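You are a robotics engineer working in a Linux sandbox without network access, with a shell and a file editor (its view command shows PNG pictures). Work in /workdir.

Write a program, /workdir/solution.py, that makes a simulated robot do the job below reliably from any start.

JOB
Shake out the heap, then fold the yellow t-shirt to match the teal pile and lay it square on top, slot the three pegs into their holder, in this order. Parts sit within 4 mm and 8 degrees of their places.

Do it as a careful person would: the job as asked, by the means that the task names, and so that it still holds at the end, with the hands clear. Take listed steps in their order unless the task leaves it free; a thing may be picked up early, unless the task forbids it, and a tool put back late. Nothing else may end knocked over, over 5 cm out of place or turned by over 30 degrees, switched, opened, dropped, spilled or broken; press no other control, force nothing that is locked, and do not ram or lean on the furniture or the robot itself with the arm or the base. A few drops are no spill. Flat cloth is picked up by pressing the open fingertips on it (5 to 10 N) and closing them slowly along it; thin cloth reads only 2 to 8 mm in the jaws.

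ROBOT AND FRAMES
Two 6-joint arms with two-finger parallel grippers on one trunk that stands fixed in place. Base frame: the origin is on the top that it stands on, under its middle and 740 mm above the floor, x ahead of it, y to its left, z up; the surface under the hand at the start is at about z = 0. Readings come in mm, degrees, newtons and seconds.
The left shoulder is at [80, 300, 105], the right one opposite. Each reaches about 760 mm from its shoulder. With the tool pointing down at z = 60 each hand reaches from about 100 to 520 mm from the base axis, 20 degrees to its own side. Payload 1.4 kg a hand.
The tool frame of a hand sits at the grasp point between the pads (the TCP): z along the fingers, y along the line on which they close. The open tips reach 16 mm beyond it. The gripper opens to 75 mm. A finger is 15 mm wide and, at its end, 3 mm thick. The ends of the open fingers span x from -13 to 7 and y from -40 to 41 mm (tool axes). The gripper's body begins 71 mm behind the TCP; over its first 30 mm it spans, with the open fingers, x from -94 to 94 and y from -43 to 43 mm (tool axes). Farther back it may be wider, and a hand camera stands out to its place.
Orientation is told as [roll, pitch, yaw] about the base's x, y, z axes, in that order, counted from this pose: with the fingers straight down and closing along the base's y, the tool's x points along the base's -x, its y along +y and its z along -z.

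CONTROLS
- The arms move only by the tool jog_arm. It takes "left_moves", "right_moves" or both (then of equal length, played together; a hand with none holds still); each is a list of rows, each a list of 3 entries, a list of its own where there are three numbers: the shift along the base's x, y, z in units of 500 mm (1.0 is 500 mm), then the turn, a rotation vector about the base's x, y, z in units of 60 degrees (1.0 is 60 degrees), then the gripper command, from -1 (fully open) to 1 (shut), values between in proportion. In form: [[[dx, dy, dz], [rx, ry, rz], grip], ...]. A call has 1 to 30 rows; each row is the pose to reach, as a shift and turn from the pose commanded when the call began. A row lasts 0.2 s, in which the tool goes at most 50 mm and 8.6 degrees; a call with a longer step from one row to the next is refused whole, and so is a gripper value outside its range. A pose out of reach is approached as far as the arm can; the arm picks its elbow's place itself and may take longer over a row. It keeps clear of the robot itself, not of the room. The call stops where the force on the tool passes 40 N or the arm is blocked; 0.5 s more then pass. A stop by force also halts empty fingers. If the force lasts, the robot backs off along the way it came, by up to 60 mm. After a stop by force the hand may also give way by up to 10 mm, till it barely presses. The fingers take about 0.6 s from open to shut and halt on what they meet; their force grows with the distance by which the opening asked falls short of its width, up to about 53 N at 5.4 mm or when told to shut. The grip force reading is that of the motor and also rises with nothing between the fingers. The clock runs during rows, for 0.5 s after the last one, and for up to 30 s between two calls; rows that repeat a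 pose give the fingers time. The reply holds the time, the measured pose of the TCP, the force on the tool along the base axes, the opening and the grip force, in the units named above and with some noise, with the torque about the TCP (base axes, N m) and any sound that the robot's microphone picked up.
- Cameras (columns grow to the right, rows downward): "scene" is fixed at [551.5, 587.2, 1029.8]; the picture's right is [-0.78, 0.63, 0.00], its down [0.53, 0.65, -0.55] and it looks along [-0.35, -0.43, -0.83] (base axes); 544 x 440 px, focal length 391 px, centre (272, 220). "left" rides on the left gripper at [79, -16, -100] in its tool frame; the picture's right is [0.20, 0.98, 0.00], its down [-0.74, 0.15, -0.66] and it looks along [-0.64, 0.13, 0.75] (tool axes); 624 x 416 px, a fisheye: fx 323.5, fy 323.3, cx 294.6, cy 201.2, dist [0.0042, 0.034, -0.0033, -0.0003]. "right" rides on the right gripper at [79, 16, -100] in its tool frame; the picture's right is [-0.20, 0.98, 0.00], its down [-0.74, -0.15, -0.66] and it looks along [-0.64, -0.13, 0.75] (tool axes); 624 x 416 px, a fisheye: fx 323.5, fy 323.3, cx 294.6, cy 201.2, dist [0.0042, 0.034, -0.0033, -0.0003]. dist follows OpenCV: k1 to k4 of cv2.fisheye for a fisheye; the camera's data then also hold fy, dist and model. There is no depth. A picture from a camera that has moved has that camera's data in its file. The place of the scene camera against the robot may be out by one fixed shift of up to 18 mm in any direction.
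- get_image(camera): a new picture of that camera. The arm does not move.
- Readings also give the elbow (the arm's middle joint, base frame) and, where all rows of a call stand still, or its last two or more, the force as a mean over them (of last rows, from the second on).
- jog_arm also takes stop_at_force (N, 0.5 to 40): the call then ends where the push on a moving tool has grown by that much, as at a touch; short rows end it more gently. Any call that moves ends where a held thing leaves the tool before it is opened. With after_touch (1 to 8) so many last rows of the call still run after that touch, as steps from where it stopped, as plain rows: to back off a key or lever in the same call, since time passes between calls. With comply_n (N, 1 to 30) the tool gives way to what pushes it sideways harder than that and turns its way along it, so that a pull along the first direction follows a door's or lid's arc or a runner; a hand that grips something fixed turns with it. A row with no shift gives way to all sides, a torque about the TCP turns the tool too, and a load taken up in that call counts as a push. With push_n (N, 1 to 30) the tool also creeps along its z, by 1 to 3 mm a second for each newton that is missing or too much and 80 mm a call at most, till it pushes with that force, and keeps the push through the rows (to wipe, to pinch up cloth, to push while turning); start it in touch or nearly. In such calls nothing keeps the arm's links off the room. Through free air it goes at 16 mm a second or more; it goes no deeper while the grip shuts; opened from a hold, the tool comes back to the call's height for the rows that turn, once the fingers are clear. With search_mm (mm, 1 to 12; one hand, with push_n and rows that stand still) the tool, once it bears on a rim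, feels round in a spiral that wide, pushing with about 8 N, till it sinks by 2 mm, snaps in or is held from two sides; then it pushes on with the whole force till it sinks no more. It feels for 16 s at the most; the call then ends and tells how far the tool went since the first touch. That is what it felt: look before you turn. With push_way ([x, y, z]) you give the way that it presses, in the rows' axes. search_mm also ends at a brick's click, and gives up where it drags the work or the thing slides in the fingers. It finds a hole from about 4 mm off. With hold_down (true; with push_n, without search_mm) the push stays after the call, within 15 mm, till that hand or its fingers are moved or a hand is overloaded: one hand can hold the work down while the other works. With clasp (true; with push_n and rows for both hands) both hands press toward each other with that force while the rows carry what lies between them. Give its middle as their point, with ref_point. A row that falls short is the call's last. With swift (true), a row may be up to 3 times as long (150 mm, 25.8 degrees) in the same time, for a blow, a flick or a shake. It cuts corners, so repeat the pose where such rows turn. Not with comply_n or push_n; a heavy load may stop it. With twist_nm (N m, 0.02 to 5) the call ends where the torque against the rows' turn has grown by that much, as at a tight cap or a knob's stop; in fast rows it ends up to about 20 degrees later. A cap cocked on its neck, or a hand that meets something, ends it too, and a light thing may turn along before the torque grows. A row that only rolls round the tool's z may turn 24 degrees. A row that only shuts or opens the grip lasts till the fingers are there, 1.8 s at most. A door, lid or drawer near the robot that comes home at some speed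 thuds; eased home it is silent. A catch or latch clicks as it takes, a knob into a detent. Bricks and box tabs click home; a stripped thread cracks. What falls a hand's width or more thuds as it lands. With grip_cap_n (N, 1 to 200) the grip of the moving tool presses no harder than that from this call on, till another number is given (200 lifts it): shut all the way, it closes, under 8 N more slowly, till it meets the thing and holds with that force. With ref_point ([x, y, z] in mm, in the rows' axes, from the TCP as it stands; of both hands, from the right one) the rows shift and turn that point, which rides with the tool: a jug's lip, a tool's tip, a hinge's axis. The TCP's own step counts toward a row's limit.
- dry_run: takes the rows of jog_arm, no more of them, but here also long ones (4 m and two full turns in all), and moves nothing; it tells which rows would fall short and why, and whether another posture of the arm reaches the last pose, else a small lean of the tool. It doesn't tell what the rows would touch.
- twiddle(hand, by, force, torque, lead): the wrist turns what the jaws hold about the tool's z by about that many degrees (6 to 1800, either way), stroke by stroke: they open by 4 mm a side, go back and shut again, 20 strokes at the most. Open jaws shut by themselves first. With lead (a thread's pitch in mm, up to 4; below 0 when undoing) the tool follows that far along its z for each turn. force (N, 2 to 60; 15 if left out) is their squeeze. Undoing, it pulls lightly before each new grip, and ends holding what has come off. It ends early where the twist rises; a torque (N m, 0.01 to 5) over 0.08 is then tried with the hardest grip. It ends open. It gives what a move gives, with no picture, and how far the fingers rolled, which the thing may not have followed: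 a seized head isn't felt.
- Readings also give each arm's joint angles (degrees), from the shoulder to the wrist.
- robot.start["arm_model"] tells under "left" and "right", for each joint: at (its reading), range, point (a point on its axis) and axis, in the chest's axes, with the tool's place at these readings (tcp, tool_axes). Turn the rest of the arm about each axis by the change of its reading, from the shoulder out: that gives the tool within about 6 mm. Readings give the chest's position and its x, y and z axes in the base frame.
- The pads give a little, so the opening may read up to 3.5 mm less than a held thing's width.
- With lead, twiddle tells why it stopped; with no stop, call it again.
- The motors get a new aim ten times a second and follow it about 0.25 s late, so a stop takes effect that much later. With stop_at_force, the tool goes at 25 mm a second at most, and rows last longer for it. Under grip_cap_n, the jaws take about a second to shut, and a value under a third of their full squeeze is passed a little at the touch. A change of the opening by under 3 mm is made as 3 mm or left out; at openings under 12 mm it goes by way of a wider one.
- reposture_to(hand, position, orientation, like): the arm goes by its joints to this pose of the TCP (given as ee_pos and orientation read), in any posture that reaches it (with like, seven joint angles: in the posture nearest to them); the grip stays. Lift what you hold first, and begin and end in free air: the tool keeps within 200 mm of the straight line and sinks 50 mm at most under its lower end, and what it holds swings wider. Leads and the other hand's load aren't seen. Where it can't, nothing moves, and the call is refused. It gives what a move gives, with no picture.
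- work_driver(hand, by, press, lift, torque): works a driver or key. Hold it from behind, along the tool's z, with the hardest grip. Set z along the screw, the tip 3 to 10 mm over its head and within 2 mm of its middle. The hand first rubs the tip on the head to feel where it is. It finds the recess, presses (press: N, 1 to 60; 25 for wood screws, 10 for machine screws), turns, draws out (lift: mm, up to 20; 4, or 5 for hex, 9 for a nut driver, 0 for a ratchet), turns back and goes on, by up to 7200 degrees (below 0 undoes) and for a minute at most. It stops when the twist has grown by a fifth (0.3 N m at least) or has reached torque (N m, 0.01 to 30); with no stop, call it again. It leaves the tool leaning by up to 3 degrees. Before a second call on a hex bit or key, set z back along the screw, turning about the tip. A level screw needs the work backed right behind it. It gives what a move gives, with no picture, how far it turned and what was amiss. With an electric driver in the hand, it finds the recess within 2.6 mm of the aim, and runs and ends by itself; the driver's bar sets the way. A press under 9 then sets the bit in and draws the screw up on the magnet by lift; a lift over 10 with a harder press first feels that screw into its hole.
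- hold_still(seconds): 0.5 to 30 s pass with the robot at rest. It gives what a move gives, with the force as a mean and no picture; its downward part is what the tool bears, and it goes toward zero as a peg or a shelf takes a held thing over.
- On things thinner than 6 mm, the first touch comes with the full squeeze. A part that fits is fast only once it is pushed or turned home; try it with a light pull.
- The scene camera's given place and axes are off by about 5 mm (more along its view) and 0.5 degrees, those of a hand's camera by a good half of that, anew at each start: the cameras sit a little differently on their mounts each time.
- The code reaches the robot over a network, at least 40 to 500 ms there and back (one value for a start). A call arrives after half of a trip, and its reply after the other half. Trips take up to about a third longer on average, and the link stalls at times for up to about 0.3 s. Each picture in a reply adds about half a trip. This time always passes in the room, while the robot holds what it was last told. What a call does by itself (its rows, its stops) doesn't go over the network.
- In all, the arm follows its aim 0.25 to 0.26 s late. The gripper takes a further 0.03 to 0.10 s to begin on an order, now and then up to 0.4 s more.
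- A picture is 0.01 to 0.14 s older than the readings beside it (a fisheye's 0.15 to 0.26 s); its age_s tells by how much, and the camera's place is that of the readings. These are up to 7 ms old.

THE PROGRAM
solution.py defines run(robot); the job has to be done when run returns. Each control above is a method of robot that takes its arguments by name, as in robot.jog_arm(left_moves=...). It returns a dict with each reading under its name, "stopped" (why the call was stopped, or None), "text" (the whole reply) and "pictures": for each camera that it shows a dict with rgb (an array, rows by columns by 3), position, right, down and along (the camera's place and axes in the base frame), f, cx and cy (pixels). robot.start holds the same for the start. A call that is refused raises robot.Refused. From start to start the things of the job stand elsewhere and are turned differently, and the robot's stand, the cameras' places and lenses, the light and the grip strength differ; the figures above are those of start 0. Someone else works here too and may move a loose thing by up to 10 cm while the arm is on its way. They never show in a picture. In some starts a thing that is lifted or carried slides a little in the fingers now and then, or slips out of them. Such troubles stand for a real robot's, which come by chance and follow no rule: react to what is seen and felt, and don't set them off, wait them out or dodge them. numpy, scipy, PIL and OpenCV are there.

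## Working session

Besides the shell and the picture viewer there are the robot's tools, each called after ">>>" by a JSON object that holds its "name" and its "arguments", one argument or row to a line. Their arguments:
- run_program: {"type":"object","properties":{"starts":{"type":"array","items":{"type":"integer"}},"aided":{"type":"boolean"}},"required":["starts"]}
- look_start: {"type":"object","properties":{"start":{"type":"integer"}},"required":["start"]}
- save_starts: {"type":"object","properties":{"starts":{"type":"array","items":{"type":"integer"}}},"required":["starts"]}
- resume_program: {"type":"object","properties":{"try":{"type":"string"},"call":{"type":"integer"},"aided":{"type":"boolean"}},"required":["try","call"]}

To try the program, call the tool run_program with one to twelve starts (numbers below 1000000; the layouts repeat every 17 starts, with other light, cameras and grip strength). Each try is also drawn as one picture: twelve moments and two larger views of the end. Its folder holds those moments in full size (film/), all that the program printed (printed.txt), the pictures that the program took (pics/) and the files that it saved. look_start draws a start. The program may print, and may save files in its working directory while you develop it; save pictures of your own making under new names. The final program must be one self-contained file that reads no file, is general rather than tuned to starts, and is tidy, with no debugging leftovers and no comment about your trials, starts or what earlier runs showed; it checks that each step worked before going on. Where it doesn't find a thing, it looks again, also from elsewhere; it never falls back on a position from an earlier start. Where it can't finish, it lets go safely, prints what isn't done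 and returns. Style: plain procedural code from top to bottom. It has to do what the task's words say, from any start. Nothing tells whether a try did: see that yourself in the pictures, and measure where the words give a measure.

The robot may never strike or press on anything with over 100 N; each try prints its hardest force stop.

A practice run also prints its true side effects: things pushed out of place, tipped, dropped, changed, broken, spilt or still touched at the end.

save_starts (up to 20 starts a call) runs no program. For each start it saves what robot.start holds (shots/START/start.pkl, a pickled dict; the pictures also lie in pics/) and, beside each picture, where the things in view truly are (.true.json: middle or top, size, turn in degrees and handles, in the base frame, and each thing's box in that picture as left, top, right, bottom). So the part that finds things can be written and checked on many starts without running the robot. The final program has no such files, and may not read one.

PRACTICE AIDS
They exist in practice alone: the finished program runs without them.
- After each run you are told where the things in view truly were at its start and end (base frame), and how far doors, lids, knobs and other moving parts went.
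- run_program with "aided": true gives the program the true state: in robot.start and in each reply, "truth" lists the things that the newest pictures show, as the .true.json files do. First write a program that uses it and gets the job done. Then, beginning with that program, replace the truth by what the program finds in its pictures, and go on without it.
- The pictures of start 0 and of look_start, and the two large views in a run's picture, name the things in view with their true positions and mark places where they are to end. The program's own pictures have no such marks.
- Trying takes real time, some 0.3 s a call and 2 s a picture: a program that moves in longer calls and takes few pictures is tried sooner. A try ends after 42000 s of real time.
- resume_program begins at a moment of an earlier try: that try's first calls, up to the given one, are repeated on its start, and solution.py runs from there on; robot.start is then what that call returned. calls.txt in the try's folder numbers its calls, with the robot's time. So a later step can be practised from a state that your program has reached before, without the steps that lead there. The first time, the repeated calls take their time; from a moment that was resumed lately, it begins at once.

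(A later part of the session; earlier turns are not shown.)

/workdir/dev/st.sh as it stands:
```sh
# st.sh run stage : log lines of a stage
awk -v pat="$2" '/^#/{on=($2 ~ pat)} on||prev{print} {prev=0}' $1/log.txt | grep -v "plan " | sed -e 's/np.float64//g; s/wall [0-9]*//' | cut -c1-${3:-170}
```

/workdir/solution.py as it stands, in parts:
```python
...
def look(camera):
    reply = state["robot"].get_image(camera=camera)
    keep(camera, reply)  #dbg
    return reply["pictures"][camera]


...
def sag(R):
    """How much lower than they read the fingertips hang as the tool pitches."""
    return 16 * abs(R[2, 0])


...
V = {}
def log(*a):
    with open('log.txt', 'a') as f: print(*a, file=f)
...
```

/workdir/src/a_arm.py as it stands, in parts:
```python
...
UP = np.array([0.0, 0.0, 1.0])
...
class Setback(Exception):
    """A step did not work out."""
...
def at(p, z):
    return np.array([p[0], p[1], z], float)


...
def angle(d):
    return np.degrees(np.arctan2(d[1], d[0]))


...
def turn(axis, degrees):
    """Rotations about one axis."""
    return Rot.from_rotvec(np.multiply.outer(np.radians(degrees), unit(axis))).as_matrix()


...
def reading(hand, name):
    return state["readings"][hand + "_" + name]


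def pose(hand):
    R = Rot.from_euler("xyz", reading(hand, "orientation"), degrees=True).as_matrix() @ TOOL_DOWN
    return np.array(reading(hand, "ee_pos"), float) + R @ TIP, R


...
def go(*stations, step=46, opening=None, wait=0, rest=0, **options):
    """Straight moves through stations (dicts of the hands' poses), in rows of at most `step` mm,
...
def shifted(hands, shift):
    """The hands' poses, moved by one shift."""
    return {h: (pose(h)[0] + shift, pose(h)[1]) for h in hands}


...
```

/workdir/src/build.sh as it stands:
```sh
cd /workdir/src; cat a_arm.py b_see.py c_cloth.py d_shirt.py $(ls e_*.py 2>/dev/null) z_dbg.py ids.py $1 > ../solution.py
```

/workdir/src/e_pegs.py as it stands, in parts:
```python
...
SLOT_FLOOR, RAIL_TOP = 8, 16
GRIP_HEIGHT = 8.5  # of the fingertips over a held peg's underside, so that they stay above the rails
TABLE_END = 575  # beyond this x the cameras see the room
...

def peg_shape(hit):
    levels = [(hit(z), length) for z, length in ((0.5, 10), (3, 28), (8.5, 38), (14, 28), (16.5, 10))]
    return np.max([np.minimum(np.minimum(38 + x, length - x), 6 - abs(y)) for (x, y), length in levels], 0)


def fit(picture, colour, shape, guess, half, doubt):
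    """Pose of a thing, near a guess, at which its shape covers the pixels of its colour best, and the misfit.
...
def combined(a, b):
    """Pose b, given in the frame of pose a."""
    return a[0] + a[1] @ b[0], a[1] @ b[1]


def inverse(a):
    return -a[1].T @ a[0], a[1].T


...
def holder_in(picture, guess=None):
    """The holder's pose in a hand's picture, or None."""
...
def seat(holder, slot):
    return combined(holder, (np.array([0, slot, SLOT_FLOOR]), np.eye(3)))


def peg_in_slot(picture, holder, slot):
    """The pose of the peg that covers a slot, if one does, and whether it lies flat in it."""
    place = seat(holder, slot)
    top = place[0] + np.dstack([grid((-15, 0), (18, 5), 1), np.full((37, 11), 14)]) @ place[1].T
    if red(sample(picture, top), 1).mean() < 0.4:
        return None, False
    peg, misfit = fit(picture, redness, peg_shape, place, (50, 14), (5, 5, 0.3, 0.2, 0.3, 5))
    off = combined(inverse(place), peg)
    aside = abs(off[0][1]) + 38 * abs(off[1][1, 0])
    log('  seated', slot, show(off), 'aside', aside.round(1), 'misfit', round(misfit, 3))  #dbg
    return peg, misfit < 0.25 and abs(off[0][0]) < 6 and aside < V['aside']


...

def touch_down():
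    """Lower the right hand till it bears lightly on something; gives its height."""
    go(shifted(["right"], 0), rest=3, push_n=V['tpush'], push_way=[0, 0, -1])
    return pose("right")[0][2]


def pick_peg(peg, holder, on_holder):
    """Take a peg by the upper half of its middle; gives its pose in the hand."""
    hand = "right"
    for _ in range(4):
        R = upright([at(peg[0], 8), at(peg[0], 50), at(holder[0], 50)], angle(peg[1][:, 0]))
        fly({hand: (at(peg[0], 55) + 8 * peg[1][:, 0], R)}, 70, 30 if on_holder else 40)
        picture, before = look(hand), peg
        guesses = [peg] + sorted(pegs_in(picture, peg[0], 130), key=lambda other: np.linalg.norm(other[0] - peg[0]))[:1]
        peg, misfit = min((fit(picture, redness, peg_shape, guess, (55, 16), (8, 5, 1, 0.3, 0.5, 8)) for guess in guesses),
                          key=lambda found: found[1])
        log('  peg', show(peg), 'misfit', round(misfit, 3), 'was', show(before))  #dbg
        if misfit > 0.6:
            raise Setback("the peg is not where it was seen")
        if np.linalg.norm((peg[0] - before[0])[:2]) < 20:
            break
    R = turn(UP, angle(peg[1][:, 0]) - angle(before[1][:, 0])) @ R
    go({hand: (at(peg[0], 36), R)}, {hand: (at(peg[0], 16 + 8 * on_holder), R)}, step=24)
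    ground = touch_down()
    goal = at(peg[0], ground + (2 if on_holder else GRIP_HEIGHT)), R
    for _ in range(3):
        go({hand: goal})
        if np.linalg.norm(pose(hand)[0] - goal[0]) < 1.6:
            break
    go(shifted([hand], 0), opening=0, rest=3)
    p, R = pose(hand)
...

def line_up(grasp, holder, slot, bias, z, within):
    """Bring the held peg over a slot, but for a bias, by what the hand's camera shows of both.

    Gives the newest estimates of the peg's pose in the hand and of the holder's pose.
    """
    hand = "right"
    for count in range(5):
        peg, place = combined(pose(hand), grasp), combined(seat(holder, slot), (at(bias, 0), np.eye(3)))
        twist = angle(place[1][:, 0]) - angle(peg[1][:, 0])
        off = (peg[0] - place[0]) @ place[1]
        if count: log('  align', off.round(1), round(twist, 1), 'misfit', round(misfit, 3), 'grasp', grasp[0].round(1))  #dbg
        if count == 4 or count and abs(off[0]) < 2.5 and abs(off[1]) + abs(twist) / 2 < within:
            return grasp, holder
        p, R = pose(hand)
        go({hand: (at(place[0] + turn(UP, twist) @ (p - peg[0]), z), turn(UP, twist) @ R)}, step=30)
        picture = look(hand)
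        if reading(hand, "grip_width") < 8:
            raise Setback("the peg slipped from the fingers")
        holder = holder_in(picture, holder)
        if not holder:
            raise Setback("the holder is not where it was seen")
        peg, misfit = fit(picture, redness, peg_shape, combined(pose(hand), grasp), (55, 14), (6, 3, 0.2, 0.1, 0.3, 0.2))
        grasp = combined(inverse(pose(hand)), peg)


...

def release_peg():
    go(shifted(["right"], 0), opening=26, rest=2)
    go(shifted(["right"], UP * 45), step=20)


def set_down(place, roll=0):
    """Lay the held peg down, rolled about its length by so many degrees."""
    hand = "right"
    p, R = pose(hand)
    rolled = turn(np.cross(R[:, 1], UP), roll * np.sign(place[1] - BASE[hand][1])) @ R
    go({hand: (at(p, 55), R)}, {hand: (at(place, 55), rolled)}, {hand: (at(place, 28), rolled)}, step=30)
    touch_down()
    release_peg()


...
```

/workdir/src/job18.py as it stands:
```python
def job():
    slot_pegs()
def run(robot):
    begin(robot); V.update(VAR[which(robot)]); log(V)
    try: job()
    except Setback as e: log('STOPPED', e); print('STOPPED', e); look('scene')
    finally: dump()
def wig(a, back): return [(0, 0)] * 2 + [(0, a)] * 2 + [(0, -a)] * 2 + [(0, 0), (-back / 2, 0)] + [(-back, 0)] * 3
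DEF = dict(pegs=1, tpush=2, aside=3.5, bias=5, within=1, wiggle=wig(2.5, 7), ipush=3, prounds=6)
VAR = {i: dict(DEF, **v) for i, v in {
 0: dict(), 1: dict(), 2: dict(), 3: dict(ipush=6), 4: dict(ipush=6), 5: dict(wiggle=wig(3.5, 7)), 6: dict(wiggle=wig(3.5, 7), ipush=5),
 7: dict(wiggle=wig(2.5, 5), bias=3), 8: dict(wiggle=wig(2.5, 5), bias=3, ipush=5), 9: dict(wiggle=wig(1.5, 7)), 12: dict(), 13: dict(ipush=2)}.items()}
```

```bash
cd /workdir; python - <<'E'
s=open('src/e_pegs.py').read()
s=s.replace("GRIP_HEIGHT = 8.5","GRIP_HEIGHT = 7.5")
s=s.replace('''def peg_shape(hit):
    levels = [(hit(z), length) for z, length in ((0.5, 10), (3, 28), (8.5, 38), (14, 28), (16.5, 10))]
    return np.max([np.minimum(np.minimum(38 + x, length - x), 6 - abs(y)) for (x, y), length in levels], 0)
''','''def peg_shape(hit, layers=((0.5, 10), (3, 28), (8.5, 38), (14, 28), (16.5, 10))):
    """Likewise for a peg; each layer has a height and tells how far the tapered end reaches there."""
    levels = [(hit(z), length) for z, length in layers]
    return np.max([np.minimum(np.minimum(38 + x, length - x), 6 - abs(y)) for (x, y), length in levels], 0)


def slotted_peg_shape(hit):
    return peg_shape(hit, ((6.5, 36), (8.5, 38), (14, 28), (16.5, 10)))
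''')
s=s.replace("fit(picture, redness, peg_shape, place, (50, 14)","fit(picture, redness, slotted_peg_shape, place, (50, 14)")
a=s.index('def touch_down'); b=s.index('def pick_peg')
s=s[:a]+'''def touch_down():
    """Lower the right hand till it bears on something; gives its height."""
    for _ in range(4):
        z = pose("right")[0][2]
        go(shifted(["right"], 0), rest=6, push_n=V['tpush'], push_way=[0, 0, -1])
        if z - pose("right")[0][2] < 4:
            break
    return pose("right")[0][2]


'''+s[b:]
s=s.replace("{hand: (at(peg[0], 16 + 8 * on_holder), R)}","{hand: (at(peg[0], 10 + sag(R) + 8 * on_holder), R)}")
a=s.index('def line_up'); b=s.index('def release_peg')
s=s[:a]+'''def see_held_peg(grasp, holder, slot, height=None):
    """The newest estimates of the peg's pose in the hand and of the holder's pose, from the hand's camera.

    `height` tells how far the peg is over the floor of the slot, if that is known.
    """
    picture = look("right")
    if reading("right", "grip_width") < 8:
        raise Setback("the peg slipped from the fingers")
    holder = holder_in(picture, holder)
    if not holder:
        raise Setback("the holder is not where it was seen")
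    p, R = combined(pose("right"), grasp)
    if height:
        eye = np.array(picture["position"], float)
        p = eye + (p - eye) * (seat(holder, slot)[0][2] + height - eye[2]) / (p[2] - eye[2])
    peg, misfit = fit(picture, redness, peg_shape, (p, R), (55, 14), (6, 3, 0.2, 0.1, 0.3, 0.2))
    grasp = combined(inverse(pose("right")), peg)
    log('  held', height, *map(np.round, peg_offset(grasp, holder, slot), (1, 1)), 'misfit', round(misfit, 3), 'grasp', grasp[0].round(1))  #dbg
    return grasp, holder


def peg_offset(grasp, holder, slot):
    """The held peg's shift and turn from its seat."""
    p, R = combined(inverse(seat(holder, slot)), combined(pose("right"), grasp))
    return p, angle(R[:, 0])


def insert_peg(grasp, holder, slot):
    """Set the peg, a little rolled, on the rail beside its slot, with its lower edge in the slot and its tapered end
    over the far rim. Then slide it sideways and back under a push, till it drops in."""
    hand, start = "right", np.array(V['start'])
    p, R = pose(hand)
    clear = max(p[2], SLOT_FLOOR + GRIP_HEIGHT + sag(R)) + 27
    go({hand: (at(p, clear), turn(combined((p, R), grasp)[1][:, 0], V['roll']) @ R)}, step=20)
    for _ in range(3):
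        for count in range(4):
            (p, R), (off, twist) = pose(hand), peg_offset(grasp, holder, slot)
            place = p + holder[1] @ at(start - off[:2], 0)
            if count and np.linalg.norm(place - p) < 7 and abs(twist) < 2.5:
                break
            go({hand: (at(place, clear), turn(UP, -twist) @ R)}, step=30)
            grasp, holder = see_held_peg(grasp, holder, slot)
        go({hand: (place - UP * np.clip(off[2] - 8, 8, 26), turn(UP, -twist) @ R)}, step=12)
        rim = touch_down()
        grasp, holder = see_held_peg(grasp, holder, slot, 7.5)
        (p, R), (off, twist) = pose(hand), peg_offset(grasp, holder, slot)
        if (abs(off[:2] - start) < (6, 6)).all():
            levelled = turn(holder[1][:, 0], -V['roll']) @ turn(UP, -twist) @ R
            path = ((off[0], off[1], R), (start[0], -V['over'], R), (start[0], -1, levelled), (-V['back'], 0, levelled))
            poses = [(p + holder[1] @ at((x, y) - off[:2], 0), axes) for x, y, axes in path]
            go(*[{hand: pose} for pose in poses] if 0 else [{hand: q} for q in poses], step=V['sstep'], wait=1, rest=2, push_n=V['ipush'], push_way=[0, 0, -1])
            log('  PUSHED rim', rim.round(1), 'sank', round(rim - pose(hand)[0][2], 1))  #dbg
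            look(hand)  #dbg
            if rim - pose(hand)[0][2] > 3:
                return release_peg()
        go({hand: (at(pose(hand)[0], clear), R)}, step=20)
    raise Setback("the peg does not go into its slot")


'''+s[b:]
s=s.replace("go(*[{hand: pose} for pose in poses] if 0 else [{hand: q} for q in poses],","go(*[{hand: q} for q in poses],")
s=s.replace("{hand: (at(place, 28), rolled)}","{hand: (at(place, 24), rolled)}")
open('src/e_pegs.py','w').write(s)
j=open('src/job18.py').read()
j=j[:j.index('def wig')]+'''DEF = dict(pegs=1, tpush=7, aside=6, start=(5, 5), roll=12, over=4, back=4, sstep=2, ipush=6, prounds=4)
VAR = {i: dict(DEF, **v) for i, v in {
 0: dict(), 1: dict(), 2: dict(), 3: dict(ipush=4), 4: dict(), 5: dict(roll=0), 6: dict(roll=18),
 7: dict(ipush=9), 8: dict(over=6), 9: dict(roll=8), 12: dict(), 13: dict()}.items()}
'''
open('src/job18.py','w').write(j)
E
sh src/build.sh job18.py; python -c "import ast;ast.parse(open('solution.py').read())"; grep -n "def go" -A18 src/a_arm.py | head -3
```

```text
218:def go(*stations, step=46, opening=None, wait=0, rest=0, **options):
219-    """Straight moves through stations (dicts of the hands' poses), in rows of at most `step` mm,
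220-    with `wait` rows at the first station and `rest` rows at the last."""
```

>>> {"name": "run_program", "arguments": {
  "starts": [0,1,3,4,5,6,7,12],
  "aided": true
}}

```text
start 0: the program ran to its end; ended at 205 s after 159 calls; force stops 0; side effects: none; picture: runs/020_start0/film.png
truly, at the start (base frame, mm): yellow t-shirt middle [357.0, 336.0, 33.0], its own corners (two of the hem, then the upper outer ends) [[292.0, 333.0, 2.0], [347.0, 331.0, 1.0], [385.0, 238.0, 1.0], [300.0, 414.0, 6.0]], the middle of its top edge [439.0, 330.0, 2.0], 20% lying open; peg holder middle [497.0, -245.0, 8.0], turned 90.0 degrees; red peg middle [495.0, -444.0, 17.0], turned 80.0 degrees; red peg middle [503.0, -398.0, 17.0], turned 80.0 degrees; red peg middle [511.0, -351.0, 17.0], turned 80.0 degrees; folded teal t-shirt middle [282.0, -361.0, 39.0], turned 92.0 degrees; folded teal t-shirt middle [283.0, -365.0, 18.0], turned 90.0 degrees; laundry board middle [285.0, -364.0, 4.0], turned 91.0 degrees; clothes peg board middle [503.0, -398.0, 4.0], turned 80.0 degrees; checked napkin middle [223.0, -572.0, 25.0], its own corners [[254.0, -575.0, 1.0], [195.0, -499.0, 5.0], [148.0, -575.0, 39.0], [313.0, -604.0, 2.0]], 20% lying open
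truly, at the end (base frame, mm): yellow t-shirt middle [357.0, 336.0, 33.0], its own corners (two of the hem, then the upper outer ends) [[292.0, 333.0, 2.0], [347.0, 331.0, 1.0], [385.0, 238.0, 1.0], [300.0, 414.0, 6.0]], the middle of its top edge [439.0, 330.0, 2.0], 20% lying open; peg holder middle [497.0, -245.0, 8.0], turned 90.0 degrees; red peg middle [496.0, -444.0, 17.0], turned 80.0 degrees; red peg middle [504.0, -397.0, 17.0], turned 80.0 degrees; red peg middle [495.0, -359.0, 17.0], turned 88.0 degrees; clothes peg board middle [504.0, -397.0, 4.0], turned 80.0 degrees; folded teal t-shirt middle [283.0, -365.0, 18.0], turned 90.0 degrees; folded teal t-shirt middle [282.0, -361.0, 39.0], turned 92.0 degrees; laundry board middle [285.0, -364.0, 4.0], turned 91.0 degrees; checked napkin middle [223.0, -572.0, 25.0], its own corners [[254.0, -575.0, 1.0], [195.0, -499.0, 5.0], [148.0, -575.0, 39.0], [313.0, -604.0, 2.0]], 20% lying open
Trying again, as the peg does not go into its slot
Trying again, as the peg does not go into its slot
Trying again, as the peg does not go into its slot
Trying again, as the peg does not go into its slot
STOPPED not all pegs are in the holder

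start 1: the program ran to its end; ended at 213 s after 144 calls; force stops 0; side effects: none; picture: runs/020_start1/film.png
truly, at the start (base frame, mm): yellow t-shirt middle [347.0, 174.0, 33.0], its own corners (two of the hem, then the upper outer ends) [[412.0, 177.0, 2.0], [357.0, 179.0, 1.0], [319.0, 272.0, 1.0], [404.0, 96.0, 6.0]], the middle of its top edge [265.0, 180.0, 2.0], 20% lying open; peg holder middle [500.0, -392.0, 8.0], turned 86.0 degrees; red peg middle [501.0, -587.0, 17.0], turned 93.0 degrees; red peg middle [498.0, -540.0, 17.0], turned 93.0 degrees; red peg middle [496.0, -493.0, 17.0], turned 93.0 degrees; folded teal t-shirt middle [275.0, -494.0, 39.0], turned 96.0 degrees; folded teal t-shirt middle [274.0, -501.0, 18.0], turned 93.0 degrees; laundry board middle [278.0, -497.0, 4.0], turned 95.0 degrees; checked napkin middle [223.0, -722.0, 25.0], its own corners [[254.0, -725.0, 1.0], [195.0, -649.0, 5.0], [148.0, -725.0, 39.0], [313.0, -754.0, 2.0]], 20% lying open; clothes peg board middle [498.0, -540.0, 4.0], turned 93.0 degrees
truly, at the end (base frame, mm): yellow t-shirt middle [347.0, 174.0, 33.0], its own corners (two of the hem, then the upper outer ends) [[412.0, 177.0, 2.0], [357.0, 179.0, 1.0], [319.0, 272.0, 1.0], [404.0, 96.0, 6.0]], the middle of its top edge [265.0, 180.0, 2.0], 20% lying open; peg holder middle [501.0, -392.0, 8.0], turned 86.0 degrees; red peg middle [501.0, -587.0, 17.0], turned 93.0 degrees; red peg middle [499.0, -540.0, 17.0], turned 93.0 degrees; red peg middle [496.0, -454.0, 7.0], turned 132.0 degrees; clothes peg board middle [499.0, -540.0, 4.0], turned 93.0 degrees; folded teal t-shirt middle [275.0, -494.0, 39.0], turned 96.0 degrees; folded teal t-shirt middle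 [274.0, -501.0, 18.0], turned 93.0 degrees; laundry board middle [278.0, -497.0, 4.0], turned 95.0 degrees; checked napkin middle [223.0, -722.0, 25.0], its own corners [[254.0, -725.0, 1.0], [195.0, -649.0, 5.0], [148.0, -725.0, 39.0], [313.0, -754.0, 2.0]], 20% lying open
Trying again, as the peg does not go into its slot
Trying again, as the peg does not go into its slot
Trying again, as the peg does not go into its slot
Trying again, as the fingers missed the peg
STOPPED not all pegs are in the holder

start 3: the program ran to its end; ended at 216 s after 169 calls; force stops 0; side effects: none; picture: runs/020_start3/film.png
truly, at the start (base frame, mm): yellow t-shirt middle [357.0, 186.0, 33.0], its own corners (two of the hem, then the upper outer ends) [[292.0, 183.0, 2.0], [347.0, 181.0, 1.0], [385.0, 88.0, 1.0], [300.0, 264.0, 6.0]], the middle of its top edge [439.0, 180.0, 2.0], 20% lying open; peg holder middle [493.0, -392.0, 8.0], turned 84.0 degrees; red peg middle [497.0, -587.0, 17.0], turned 90.0 degrees; red peg middle [497.0, -540.0, 17.0], turned 90.0 degrees; red peg middle [497.0, -493.0, 17.0], turned 90.0 degrees; folded teal t-shirt middle [282.0, -498.0, 39.0], turned 91.0 degrees; folded teal t-shirt middle [284.0, -501.0, 18.0], turned 89.0 degrees; laundry board middle [285.0, -501.0, 4.0], turned 90.0 degrees; checked napkin middle [223.0, -722.0, 25.0], its own corners [[254.0, -725.0, 1.0], [195.0, -649.0, 5.0], [148.0, -725.0, 39.0], [313.0, -754.0, 2.0]], 20% lying open; clothes peg board middle [497.0, -540.0, 4.0], turned 90.0 degrees; goods board middle [282.0, 325.0, -236.0], turned 90.0 degrees; seeder beak board middle [257.0, -625.0, -232.0], turned 90.0 degrees; cup board middle [337.0, 130.0, -225.0], turned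 90.0 degrees; seeder cover board middle [257.0, -365.0, -230.0], turned 90.0 degrees
truly, at the end (base frame, mm): yellow t-shirt middle [357.0, 186.0, 33.0], its own corners (two of the hem, then the upper outer ends) [[292.0, 183.0, 2.0], [347.0, 181.0, 1.0], [385.0, 88.0, 1.0], [300.0, 264.0, 6.0]], the middle of its top edge [439.0, 180.0, 2.0], 20% lying open; peg holder middle [493.0, -392.0, 8.0], turned 84.0 degrees; red peg middle [497.0, -587.0, 17.0], turned 90.0 degrees; red peg middle [497.0, -540.0, 17.0], turned 90.0 degrees; red peg middle [468.0, -493.0, 17.0], turned 84.0 degrees; clothes peg board middle [497.0, -540.0, 4.0], turned 90.0 degrees; folded teal t-shirt middle [284.0, -501.0, 18.0], turned 89.0 degrees; folded teal t-shirt middle [282.0, -498.0, 39.0], turned 91.0 degrees; laundry board middle [285.0, -501.0, 4.0], turned 90.0 degrees; checked napkin middle [223.0, -722.0, 25.0], its own corners [[254.0, -725.0, 1.0], [195.0, -649.0, 5.0], [148.0, -725.0, 39.0], [313.0, -754.0, 2.0]], 20% lying open; seeder beak board middle [257.0, -625.0, -232.0], turned 90.0 degrees; seeder cover board middle [257.0, -365.0, -230.0], turned 90.0 degrees; entrance block middle [392.0, -530.0, -373.0], turned 90.0 degrees; hive entrance wall middle [382.0, -660.0, -346.0], turned 90.0 degrees
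Trying again, as the peg does not go into its slot
Trying again, as the peg does not go into its slot
Trying again, as the peg does not go into its slot
Trying again, as the peg does not go into its slot
STOPPED not all pegs are in the holder

start 4: the program ran to its end; ended at 178 s after 144 calls; force stops 0; side effects: none; picture: runs/020_start4/film.png
truly, at the start (base frame, mm): yellow t-shirt middle [347.0, 174.0, 33.0], its own corners (two of the hem, then the upper outer ends) [[412.0, 177.0, 2.0], [357.0, 179.0, 1.0], [319.0, 272.0, 1.0], [404.0, 96.0, 6.0]], the middle of its top edge [265.0, 180.0, 2.0], 20% lying open; peg holder middle [497.0, -395.0, 8.0], turned 90.0 degrees; red peg middle [499.0, -588.0, 17.0], turned 90.0 degrees; red peg middle [499.0, -541.0, 17.0], turned 90.0 degrees; red peg middle [499.0, -494.0, 17.0], turned 90.0 degrees; folded teal t-shirt middle [277.0, -469.0, 39.0], turned 95.0 degrees; folded teal t-shirt middle [276.0, -475.0, 18.0], turned 93.0 degrees; laundry board middle [280.0, -471.0, 4.0], turned 94.0 degrees; checked napkin middle [223.0, -722.0, 25.0], its own corners [[254.0, -725.0, 1.0], [195.0, -649.0, 5.0], [148.0, -725.0, 39.0], [313.0, -754.0, 2.0]], 20% lying open; clothes peg board middle [499.0, -541.0, 4.0], turned 90.0 degrees
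truly, at the end (base frame, mm): yellow t-shirt middle [347.0, 174.0, 33.0], its own corners (two of the hem, then the upper outer ends) [[412.0, 177.0, 2.0], [357.0, 179.0, 1.0], [319.0, 272.0, 1.0], [404.0, 96.0, 6.0]], the middle of its top edge [265.0, 180.0, 2.0], 20% lying open; peg holder middle [497.0, -395.0, 8.0], turned 90.0 degrees; red peg middle [497.0, -585.0, 17.0], turned 90.0 degrees; red peg middle [496.0, -538.0, 17.0], turned 90.0 degrees; red peg middle [476.0, -334.0, 7.0], turned -92.0 degrees; clothes peg board middle [496.0, -538.0, 4.0], turned 90.0 degrees; folded teal t-shirt middle [276.0, -475.0, 18.0], turned 93.0 degrees; folded teal t-shirt middle [277.0, -469.0, 39.0], turned 95.0 degrees; laundry board middle [280.0, -471.0, 4.0], turned 94.0 degrees
Trying again, as the peg does not go into its slot
Trying again, as the peg does not go into its slot
Trying again, as the peg does not go into its slot
STOPPED not all pegs are in the holder

start 5: the program ran to its end; ended at 209 s after 165 calls; force stops 0; side effects: none; picture: runs/020_start5/film.png
truly, at the start (base frame, mm): yellow t-shirt middle [357.0, 186.0, 33.0], its own corners (two of the hem, then the upper outer ends) [[292.0, 183.0, 2.0], [347.0, 181.0, 1.0], [385.0, 88.0, 1.0], [300.0, 264.0, 6.0]], the middle of its top edge [439.0, 180.0, 2.0], 20% lying open; peg holder middle [497.0, -395.0, 8.0], turned 90.0 degrees; red peg middle [505.0, -593.0, 17.0], turned 95.0 degrees; red peg middle [500.0, -546.0, 17.0], turned 95.0 degrees; red peg middle [496.0, -500.0, 17.0], turned 95.0 degrees; folded teal t-shirt middle [282.0, -486.0, 39.0], turned 89.0 degrees; folded teal t-shirt middle [284.0, -488.0, 18.0], turned 87.0 degrees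; laundry board middle [285.0, -489.0, 4.0], turned 88.0 degrees; checked napkin middle [223.0, -722.0, 25.0], its own corners [[254.0, -725.0, 1.0], [195.0, -649.0, 5.0], [148.0, -725.0, 39.0], [313.0, -754.0, 2.0]], 20% lying open; clothes peg board middle [500.0, -546.0, 4.0], turned 95.0 degrees
truly, at the end (base frame, mm): yellow t-shirt middle [357.0, 186.0, 33.0], its own corners (two of the hem, then the upper outer ends) [[292.0, 183.0, 2.0], [347.0, 181.0, 1.0], [385.0, 88.0, 1.0], [300.0, 264.0, 6.0]], the middle of its top edge [439.0, 180.0, 2.0], 20% lying open; peg holder middle [497.0, -395.0, 8.0], turned 90.0 degrees; red peg middle [505.0, -593.0, 17.0], turned 95.0 degrees; red peg middle [501.0, -546.0, 17.0], turned 95.0 degrees; red peg middle [494.0, -497.0, 17.0], turned 87.0 degrees; clothes peg board middle [501.0, -546.0, 4.0], turned 95.0 degrees; folded teal t-shirt middle [284.0, -488.0, 18.0], turned 87.0 degrees; folded teal t-shirt middle [282.0, -486.0, 39.0], turned 89.0 degrees; laundry board middle [285.0, -489.0, 4.0], turned 88.0 degrees; checked napkin middle [223.0, -722.0, 25.0], its own corners [[254.0, -725.0, 1.0], [195.0, -649.0, 5.0], [148.0, -725.0, 39.0], [313.0, -754.0, 2.0]], 20% lying open
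Trying again, as the peg does not go into its slot
Trying again, as the peg does not go into its slot
Trying again, as the peg does not go into its slot
Trying again, as the peg does not go into its slot
STOPPED not all pegs are in the holder

start 6: the program ran to its end; ended at 112 s after 82 calls; force stops 0; side effects: none; picture: runs/020_start6/film.png
truly, at the start (base frame, mm): yellow t-shirt middle [357.0, 186.0, 33.0], its own corners (two of the hem, then the upper outer ends) [[292.0, 183.0, 2.0], [347.0, 181.0, 1.0], [385.0, 88.0, 1.0], [300.0, 264.0, 6.0]], the middle of its top edge [439.0, 180.0, 2.0], 20% lying open; peg holder middle [497.0, -395.0, 8.0], turned 90.0 degrees; red peg middle [497.0, -587.0, 17.0], turned 90.0 degrees; red peg middle [497.0, -540.0, 17.0], turned 90.0 degrees; red peg middle [497.0, -493.0, 17.0], turned 90.0 degrees; folded teal t-shirt middle [287.0, -481.0, 39.0], turned 87.0 degrees; folded teal t-shirt middle [288.0, -481.0, 18.0], turned 85.0 degrees; laundry board middle [289.0, -484.0, 4.0], turned 86.0 degrees; checked napkin middle [223.0, -722.0, 25.0], its own corners [[254.0, -725.0, 1.0], [195.0, -649.0, 5.0], [148.0, -725.0, 39.0], [313.0, -754.0, 2.0]], 20% lying open; clothes peg board middle [497.0, -540.0, 4.0], turned 90.0 degrees
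truly, at the end (base frame, mm): yellow t-shirt middle [357.0, 186.0, 33.0], its own corners (two of the hem, then the upper outer ends) [[292.0, 183.0, 2.0], [347.0, 181.0, 1.0], [385.0, 88.0, 1.0], [300.0, 264.0, 6.0]], the middle of its top edge [439.0, 180.0, 2.0], 20% lying open; peg holder middle [497.0, -389.0, 8.0], turned 90.0 degrees; red peg middle [497.0, -587.0, 17.0], turned 90.0 degrees; red peg middle [497.0, -540.0, 17.0], turned 90.0 degrees; red peg middle [494.0, -450.0, 9.0], turned 89.0 degrees; clothes peg board middle [497.0, -541.0, 4.0], turned 90.0 degrees; folded teal t-shirt middle [287.0, -481.0, 39.0], turned 87.0 degrees; folded teal t-shirt middle [288.0, -481.0, 18.0], turned 85.0 degrees; laundry board middle [289.0, -484.0, 4.0], turned 86.0 degrees; checked napkin middle [223.0, -722.0, 25.0], its own corners [[254.0, -725.0, 1.0], [195.0, -649.0, 5.0], [148.0, -725.0, 39.0], [313.0, -754.0, 2.0]], 20% lying open
Trying again, as the peg does not go into its slot
Trying again, as the fingers missed the peg
Trying again, as the fingers missed the peg
Trying again, as the fingers missed the peg
STOPPED not all pegs are in the holder

start 7: the program ran to its end; ended at 92 s after 82 calls; force stops 0; side effects: none; picture: runs/020_start7/film.png
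truly, at the start (base frame, mm): yellow t-shirt middle [357.0, 186.0, 33.0], its own corners (two of the hem, then the upper outer ends) [[292.0, 183.0, 2.0], [347.0, 181.0, 1.0], [385.0, 88.0, 1.0], [300.0, 264.0, 6.0]], the middle of its top edge [439.0, 180.0, 2.0], 20% lying open; peg holder middle [508.0, -397.0, 8.0], turned 94.0 degrees; red peg middle [499.0, -595.0, 17.0], turned 94.0 degrees; red peg middle [496.0, -548.0, 17.0], turned 94.0 degrees; red peg middle [493.0, -501.0, 17.0], turned 94.0 degrees; folded teal t-shirt middle [281.0, -501.0, 39.0], turned 88.0 degrees; folded teal t-shirt middle [282.0, -502.0, 18.0], turned 86.0 degrees; laundry board middle [283.0, -504.0, 4.0], turned 87.0 degrees; checked napkin middle [223.0, -722.0, 25.0], its own corners [[254.0, -725.0, 1.0], [195.0, -649.0, 5.0], [148.0, -725.0, 39.0], [313.0, -754.0, 2.0]], 20% lying open; clothes peg board middle [496.0, -548.0, 4.0], turned 94.0 degrees
truly, at the end (base frame, mm): yellow t-shirt middle [357.0, 186.0, 33.0], its own corners (two of the hem, then the upper outer ends) [[292.0, 183.0, 2.0], [347.0, 181.0, 1.0], [385.0, 88.0, 1.0], [300.0, 264.0, 6.0]], the middle of its top edge [439.0, 180.0, 2.0], 20% lying open; peg holder middle [508.0, -397.0, 8.0], turned 94.0 degrees; red peg middle [500.0, -595.0, 17.0], turned 94.0 degrees; red peg middle [496.0, -548.0, 17.0], turned 94.0 degrees; red peg middle [494.0, -464.0, 7.0], turned -93.0 degrees; clothes peg board middle [496.0, -548.0, 4.0], turned 94.0 degrees; folded teal t-shirt middle [282.0, -502.0, 18.0], turned 86.0 degrees; folded teal t-shirt middle [281.0, -501.0, 39.0], turned 88.0 degrees; laundry board middle [283.0, -504.0, 4.0], turned 87.0 degrees; checked napkin middle [223.0,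 -722.0, 25.0], its own corners [[254.0, -725.0, 1.0], [195.0, -649.0, 5.0], [148.0, -725.0, 39.0], [313.0, -754.0, 2.0]], 20% lying open
Trying again, as the peg does not go into its slot
Trying again, as the fingers missed the peg
Trying again, as the fingers missed the peg
Trying again, as the fingers missed the peg
STOPPED not all pegs are in the holder

start 12: the program ran to its end; ended at 226 s after 165 calls; force stops 0; side effects: none; picture: runs/020_start12/film.png
truly, at the start (base frame, mm): yellow t-shirt middle [347.0, 324.0, 33.0], its own corners (two of the hem, then the upper outer ends) [[412.0, 327.0, 2.0], [357.0, 329.0, 1.0], [319.0, 422.0, 1.0], [404.0, 246.0, 6.0]], the middle of its top edge [265.0, 330.0, 2.0], 20% lying open; peg holder middle [513.0, -240.0, 8.0], turned 84.0 degrees; red peg middle [509.0, -446.0, 17.0], turned 88.0 degrees; red peg middle [511.0, -399.0, 17.0], turned 88.0 degrees; red peg middle [512.0, -352.0, 17.0], turned 88.0 degrees; folded teal t-shirt middle [280.0, -321.0, 39.0], turned 92.0 degrees; folded teal t-shirt middle [282.0, -325.0, 18.0], turned 89.0 degrees; laundry board middle [283.0, -324.0, 4.0], turned 91.0 degrees; clothes peg board middle [511.0, -399.0, 4.0], turned 88.0 degrees; checked napkin middle [223.0, -572.0, 25.0], its own corners [[254.0, -575.0, 1.0], [195.0, -499.0, 5.0], [148.0, -575.0, 39.0], [313.0, -604.0, 2.0]], 20% lying open
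truly, at the end (base frame, mm): yellow t-shirt middle [347.0, 324.0, 33.0], its own corners (two of the hem, then the upper outer ends) [[412.0, 327.0, 2.0], [357.0, 329.0, 1.0], [319.0, 422.0, 1.0], [404.0, 246.0, 6.0]], the middle of its top edge [265.0, 330.0, 2.0], 20% lying open; peg holder middle [513.0, -241.0, 8.0], turned 84.0 degrees; red peg middle [510.0, -445.0, 17.0], turned 88.0 degrees; red peg middle [511.0, -398.0, 17.0], turned 88.0 degrees; red peg middle [495.0, -350.0, 17.0], turned 84.0 degrees; clothes peg board middle [511.0, -398.0, 4.0], turned 88.0 degrees; folded teal t-shirt middle [282.0, -325.0, 18.0], turned 89.0 degrees; folded teal t-shirt middle [280.0, -321.0, 39.0], turned 92.0 degrees; laundry board middle [283.0, -324.0, 4.0], turned 91.0 degrees; checked napkin middle [223.0, -572.0, 25.0], its own corners [[254.0, -575.0, 1.0], [195.0, -499.0, 5.0], [148.0, -575.0, 39.0], [313.0, -604.0, 2.0]], 20% lying open
Trying again, as the peg does not go into its slot
Trying again, as the peg does not go into its slot
Trying again, as the peg does not go into its slot
Trying again, as the peg does not go into its slot
STOPPED not all pegs are in the holder
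```

```bash
cd /workdir; cat > dev/pg.sh <<'E'
sh dev/st.sh $1 slot_pegs 250 | sed 's/  */ /g; s/\.0,/,/g; s/\.0\]/]/g; s/slot_pegs\.//' | grep -vE "red \[|fly \[|TRUTH (pile|#[0-9]* \{)" | sed -E "s/.*TRUTH (#[0-9]*) /T /; s/\('laund.*//; s/'(peg h|red p)', //g" | awk '/^#/{printf "%s %s %s",$1,$2,$4; getline; print $0; next}{print}' | sed -n "$2p" | cut -c1-170
E
sh dev/pg.sh runs/020_start4 6,42
```

```text
 holder [ 510.6 -413.1 4.2] [-2.7 -3.6 -0.1] misfit 0.002
#5 pick_peg.fly 5.7 right [ 520.5 -513.3 56.9] err [1. 0. 2.] [-0.1, -16.2, 0.2] F [-5.7, 2.3, -1.2] w 40.0
T ([497, -395, 8], 90, 0) ([499, -588, 17], 90, 0) ([499, -541, 17], 90, 0) ([499, -494, 17], 90, 0)
 peg [ 511.1 -506.5 8. ] [-0. -0. -0.6] misfit 0.002 was [ 512. -513.5 8. ] [ 0. 0. -0.]
#7 pick_peg.go 7.0 right [ 513. -506.2 14.8] err [2. 0. 0.] [0.1, -16.2, -0.8] F [1.8, -2.1, 1.8] w 40.0
#8 pick_peg.touch_down 9.0 right [ 513.8 -507.3 14.9] err [ 1. -1. 0.] [-0.3, -16.8, -0.7] F [-1.6, 0.7, 6.4] w 39.8
#9 pick_peg.go 9.9 right [ 509.7 -506.2 17.9] err [-1. 0. -4.] [0.2, -15.8, -0.9] F [-3.2, 2.2, -0.9] w 40.0
#10 pick_peg.go 10.7 right [ 511.4 -505.5 21.7] err [ 0. 1. -1.] [0.1, -16, -0.8] F [0.3, -0.7, -0.8] w 40.0
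#11 pick_peg.go 12.3 right [ 511. -505.3 21.2] err [-0. 0. -1.] [0.1, -15.9, -0.8] F [-0.4, -0.8, 0.7] w 12.2
 ground 14.9 delta 6.4
#12 insert_peg.go 13.3 right [ 525.2 -513. 51.7] err [14. -8. 3.] [10.7, -18.7, -4.1] F [-4.9, 3.2, -2] w 12.2
#13 insert_peg.go 15.0 right [ 498.1 -368.7 44.8] err [-15. 9. -3.] [12.8, -15.4, -3.3] F [2.9, -1.5, 0.8] w 12.2
T ([497, -395, 8], 90, 0) ([499, -588, 17], 90, 0) ([499, -541, 17], 90, 0) ([491, -364, 47], 90, 14)
 holder [ 506.5 -429.2 -9.7] [ 1.2 -5.4 0.7] misfit 0.603
 holder [ 492.2 -399.2 -7.7] [-0.5 -1. -0.8] misfit 0.006
 held None [ 4.2 1.8 38.6] 1.0 misfit 0.406 grasp [3.8 0.3 5.6]
#15 insert_peg.go 16.7 right [ 498.6 -366.2 25.7] err [-0. -1. 7.] [12.8, -16, -4.2] F [-1.6, -0.9, 10.8] w 12.2
#16 insert_peg.touch_down 18.7 right [ 498.6 -366.1 26. ] err [0. 0. 0.] [12.9, -16, -4.3] F [-0.9, -0.2, 8.3] w 12.2
T ([497, -395, 8], 90, 0) ([499, -588, 17], 90, 0) ([499, -541, 17], 90, 0) ([487, -363, 25], 89, 14)
 holder [ 499.9 -398.8 -0.9] [-1. -3.2 -0.4] misfit 0.008
 held 7.5 [-4.6 4.3 7.7] -0.4 misfit 0.072 grasp [ 7.2 -0.8 10.6]
#18 insert_peg.go 20.1 right [ 498.4 -366.4 43.1] err [-0. -0. -5.] [12.9, -15.7, -4.3] F [-1.8, -0.2, -1.4] w 12.2
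#19 insert_peg.go 20.9 right [ 507.6 -365.8 49.7] err [ 0. -1. 2.] [12.9, -16, -4.1] F [-5.8, 0.5, -1.3] w 12.0
T ([497, -395, 8], 90, 0) ([499, -588, 17], 90, 0) ([499, -541, 17], 90, 0) ([495, -362, 48], 89, 14)
 holder [ 501. -399.4 0.6] [-0.9 -2.6 -0.5] misfit 0.008
 held None [-1.3 5.2 29.7] -0.1 misfit 0.173 grasp [12.3 -0.6 9.2]
#21 insert_peg.go 22.3 right [ 513.4 -365.6 28.9] err [-0. 0. 1.] [12.9, -15.7, -3.9] F [-0.2, 0.1, 1.3] w 12.0
#22 insert_peg.touch_down 24.3 right [ 513.3 -365.5 27.7] err [-0. 0. -1.] [13, -15.8, -4.1] F [1.2, -0.9, 7.2] w 12.0
T ([497, -395, 8], 90, 0) ([499, -588, 17], 90, 0) ([499, -541, 17], 90, 0) ([501, -362, 27], 89, 14)
 holder [ 500.1 -398.8 -1. ] [-1. -2.7 -0.6] misfit 0.009
 held 7.5 [4.6 5.6 7.4] 0.1 misfit 0.021 grasp [12.5 -0.6 10.9]
#24 insert_peg.go 28.4 right [ 513. -366.8 28. ] err [8. 4. 1.] [1.5, -17.8, -1.2] F [4.6, 0.1, 7.2] w 12.0
 PUSHED rim 27.7 sank -0.3
T ([497, -395, 8], 90, 0) ([499, -588, 17], 90, 0) ([499, -541, 17], 90, 0) ([501, -361, 25], 90, 3)
#26 insert_peg.go 29.8 right [ 505.4 -372.4 45.3] err [-8. -6. -3.] [11.2, -14.2, -3.8] F [-5.6, 1.6, -1.6] w 12.0
#27 insert_peg.go 30.6 right [ 514.7 -365.4 47.6] err [ 1. 0. -1.] [11.3, -14.4, -3.4] F [-5.1, 0.4, -1.6] w 12.0
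T ([497, -395, 8], 90, 0) ([499, -588, 17], 90, 0) ([499, -541, 17], 90, 0) ([502, -362, 46], 89, 13)
```

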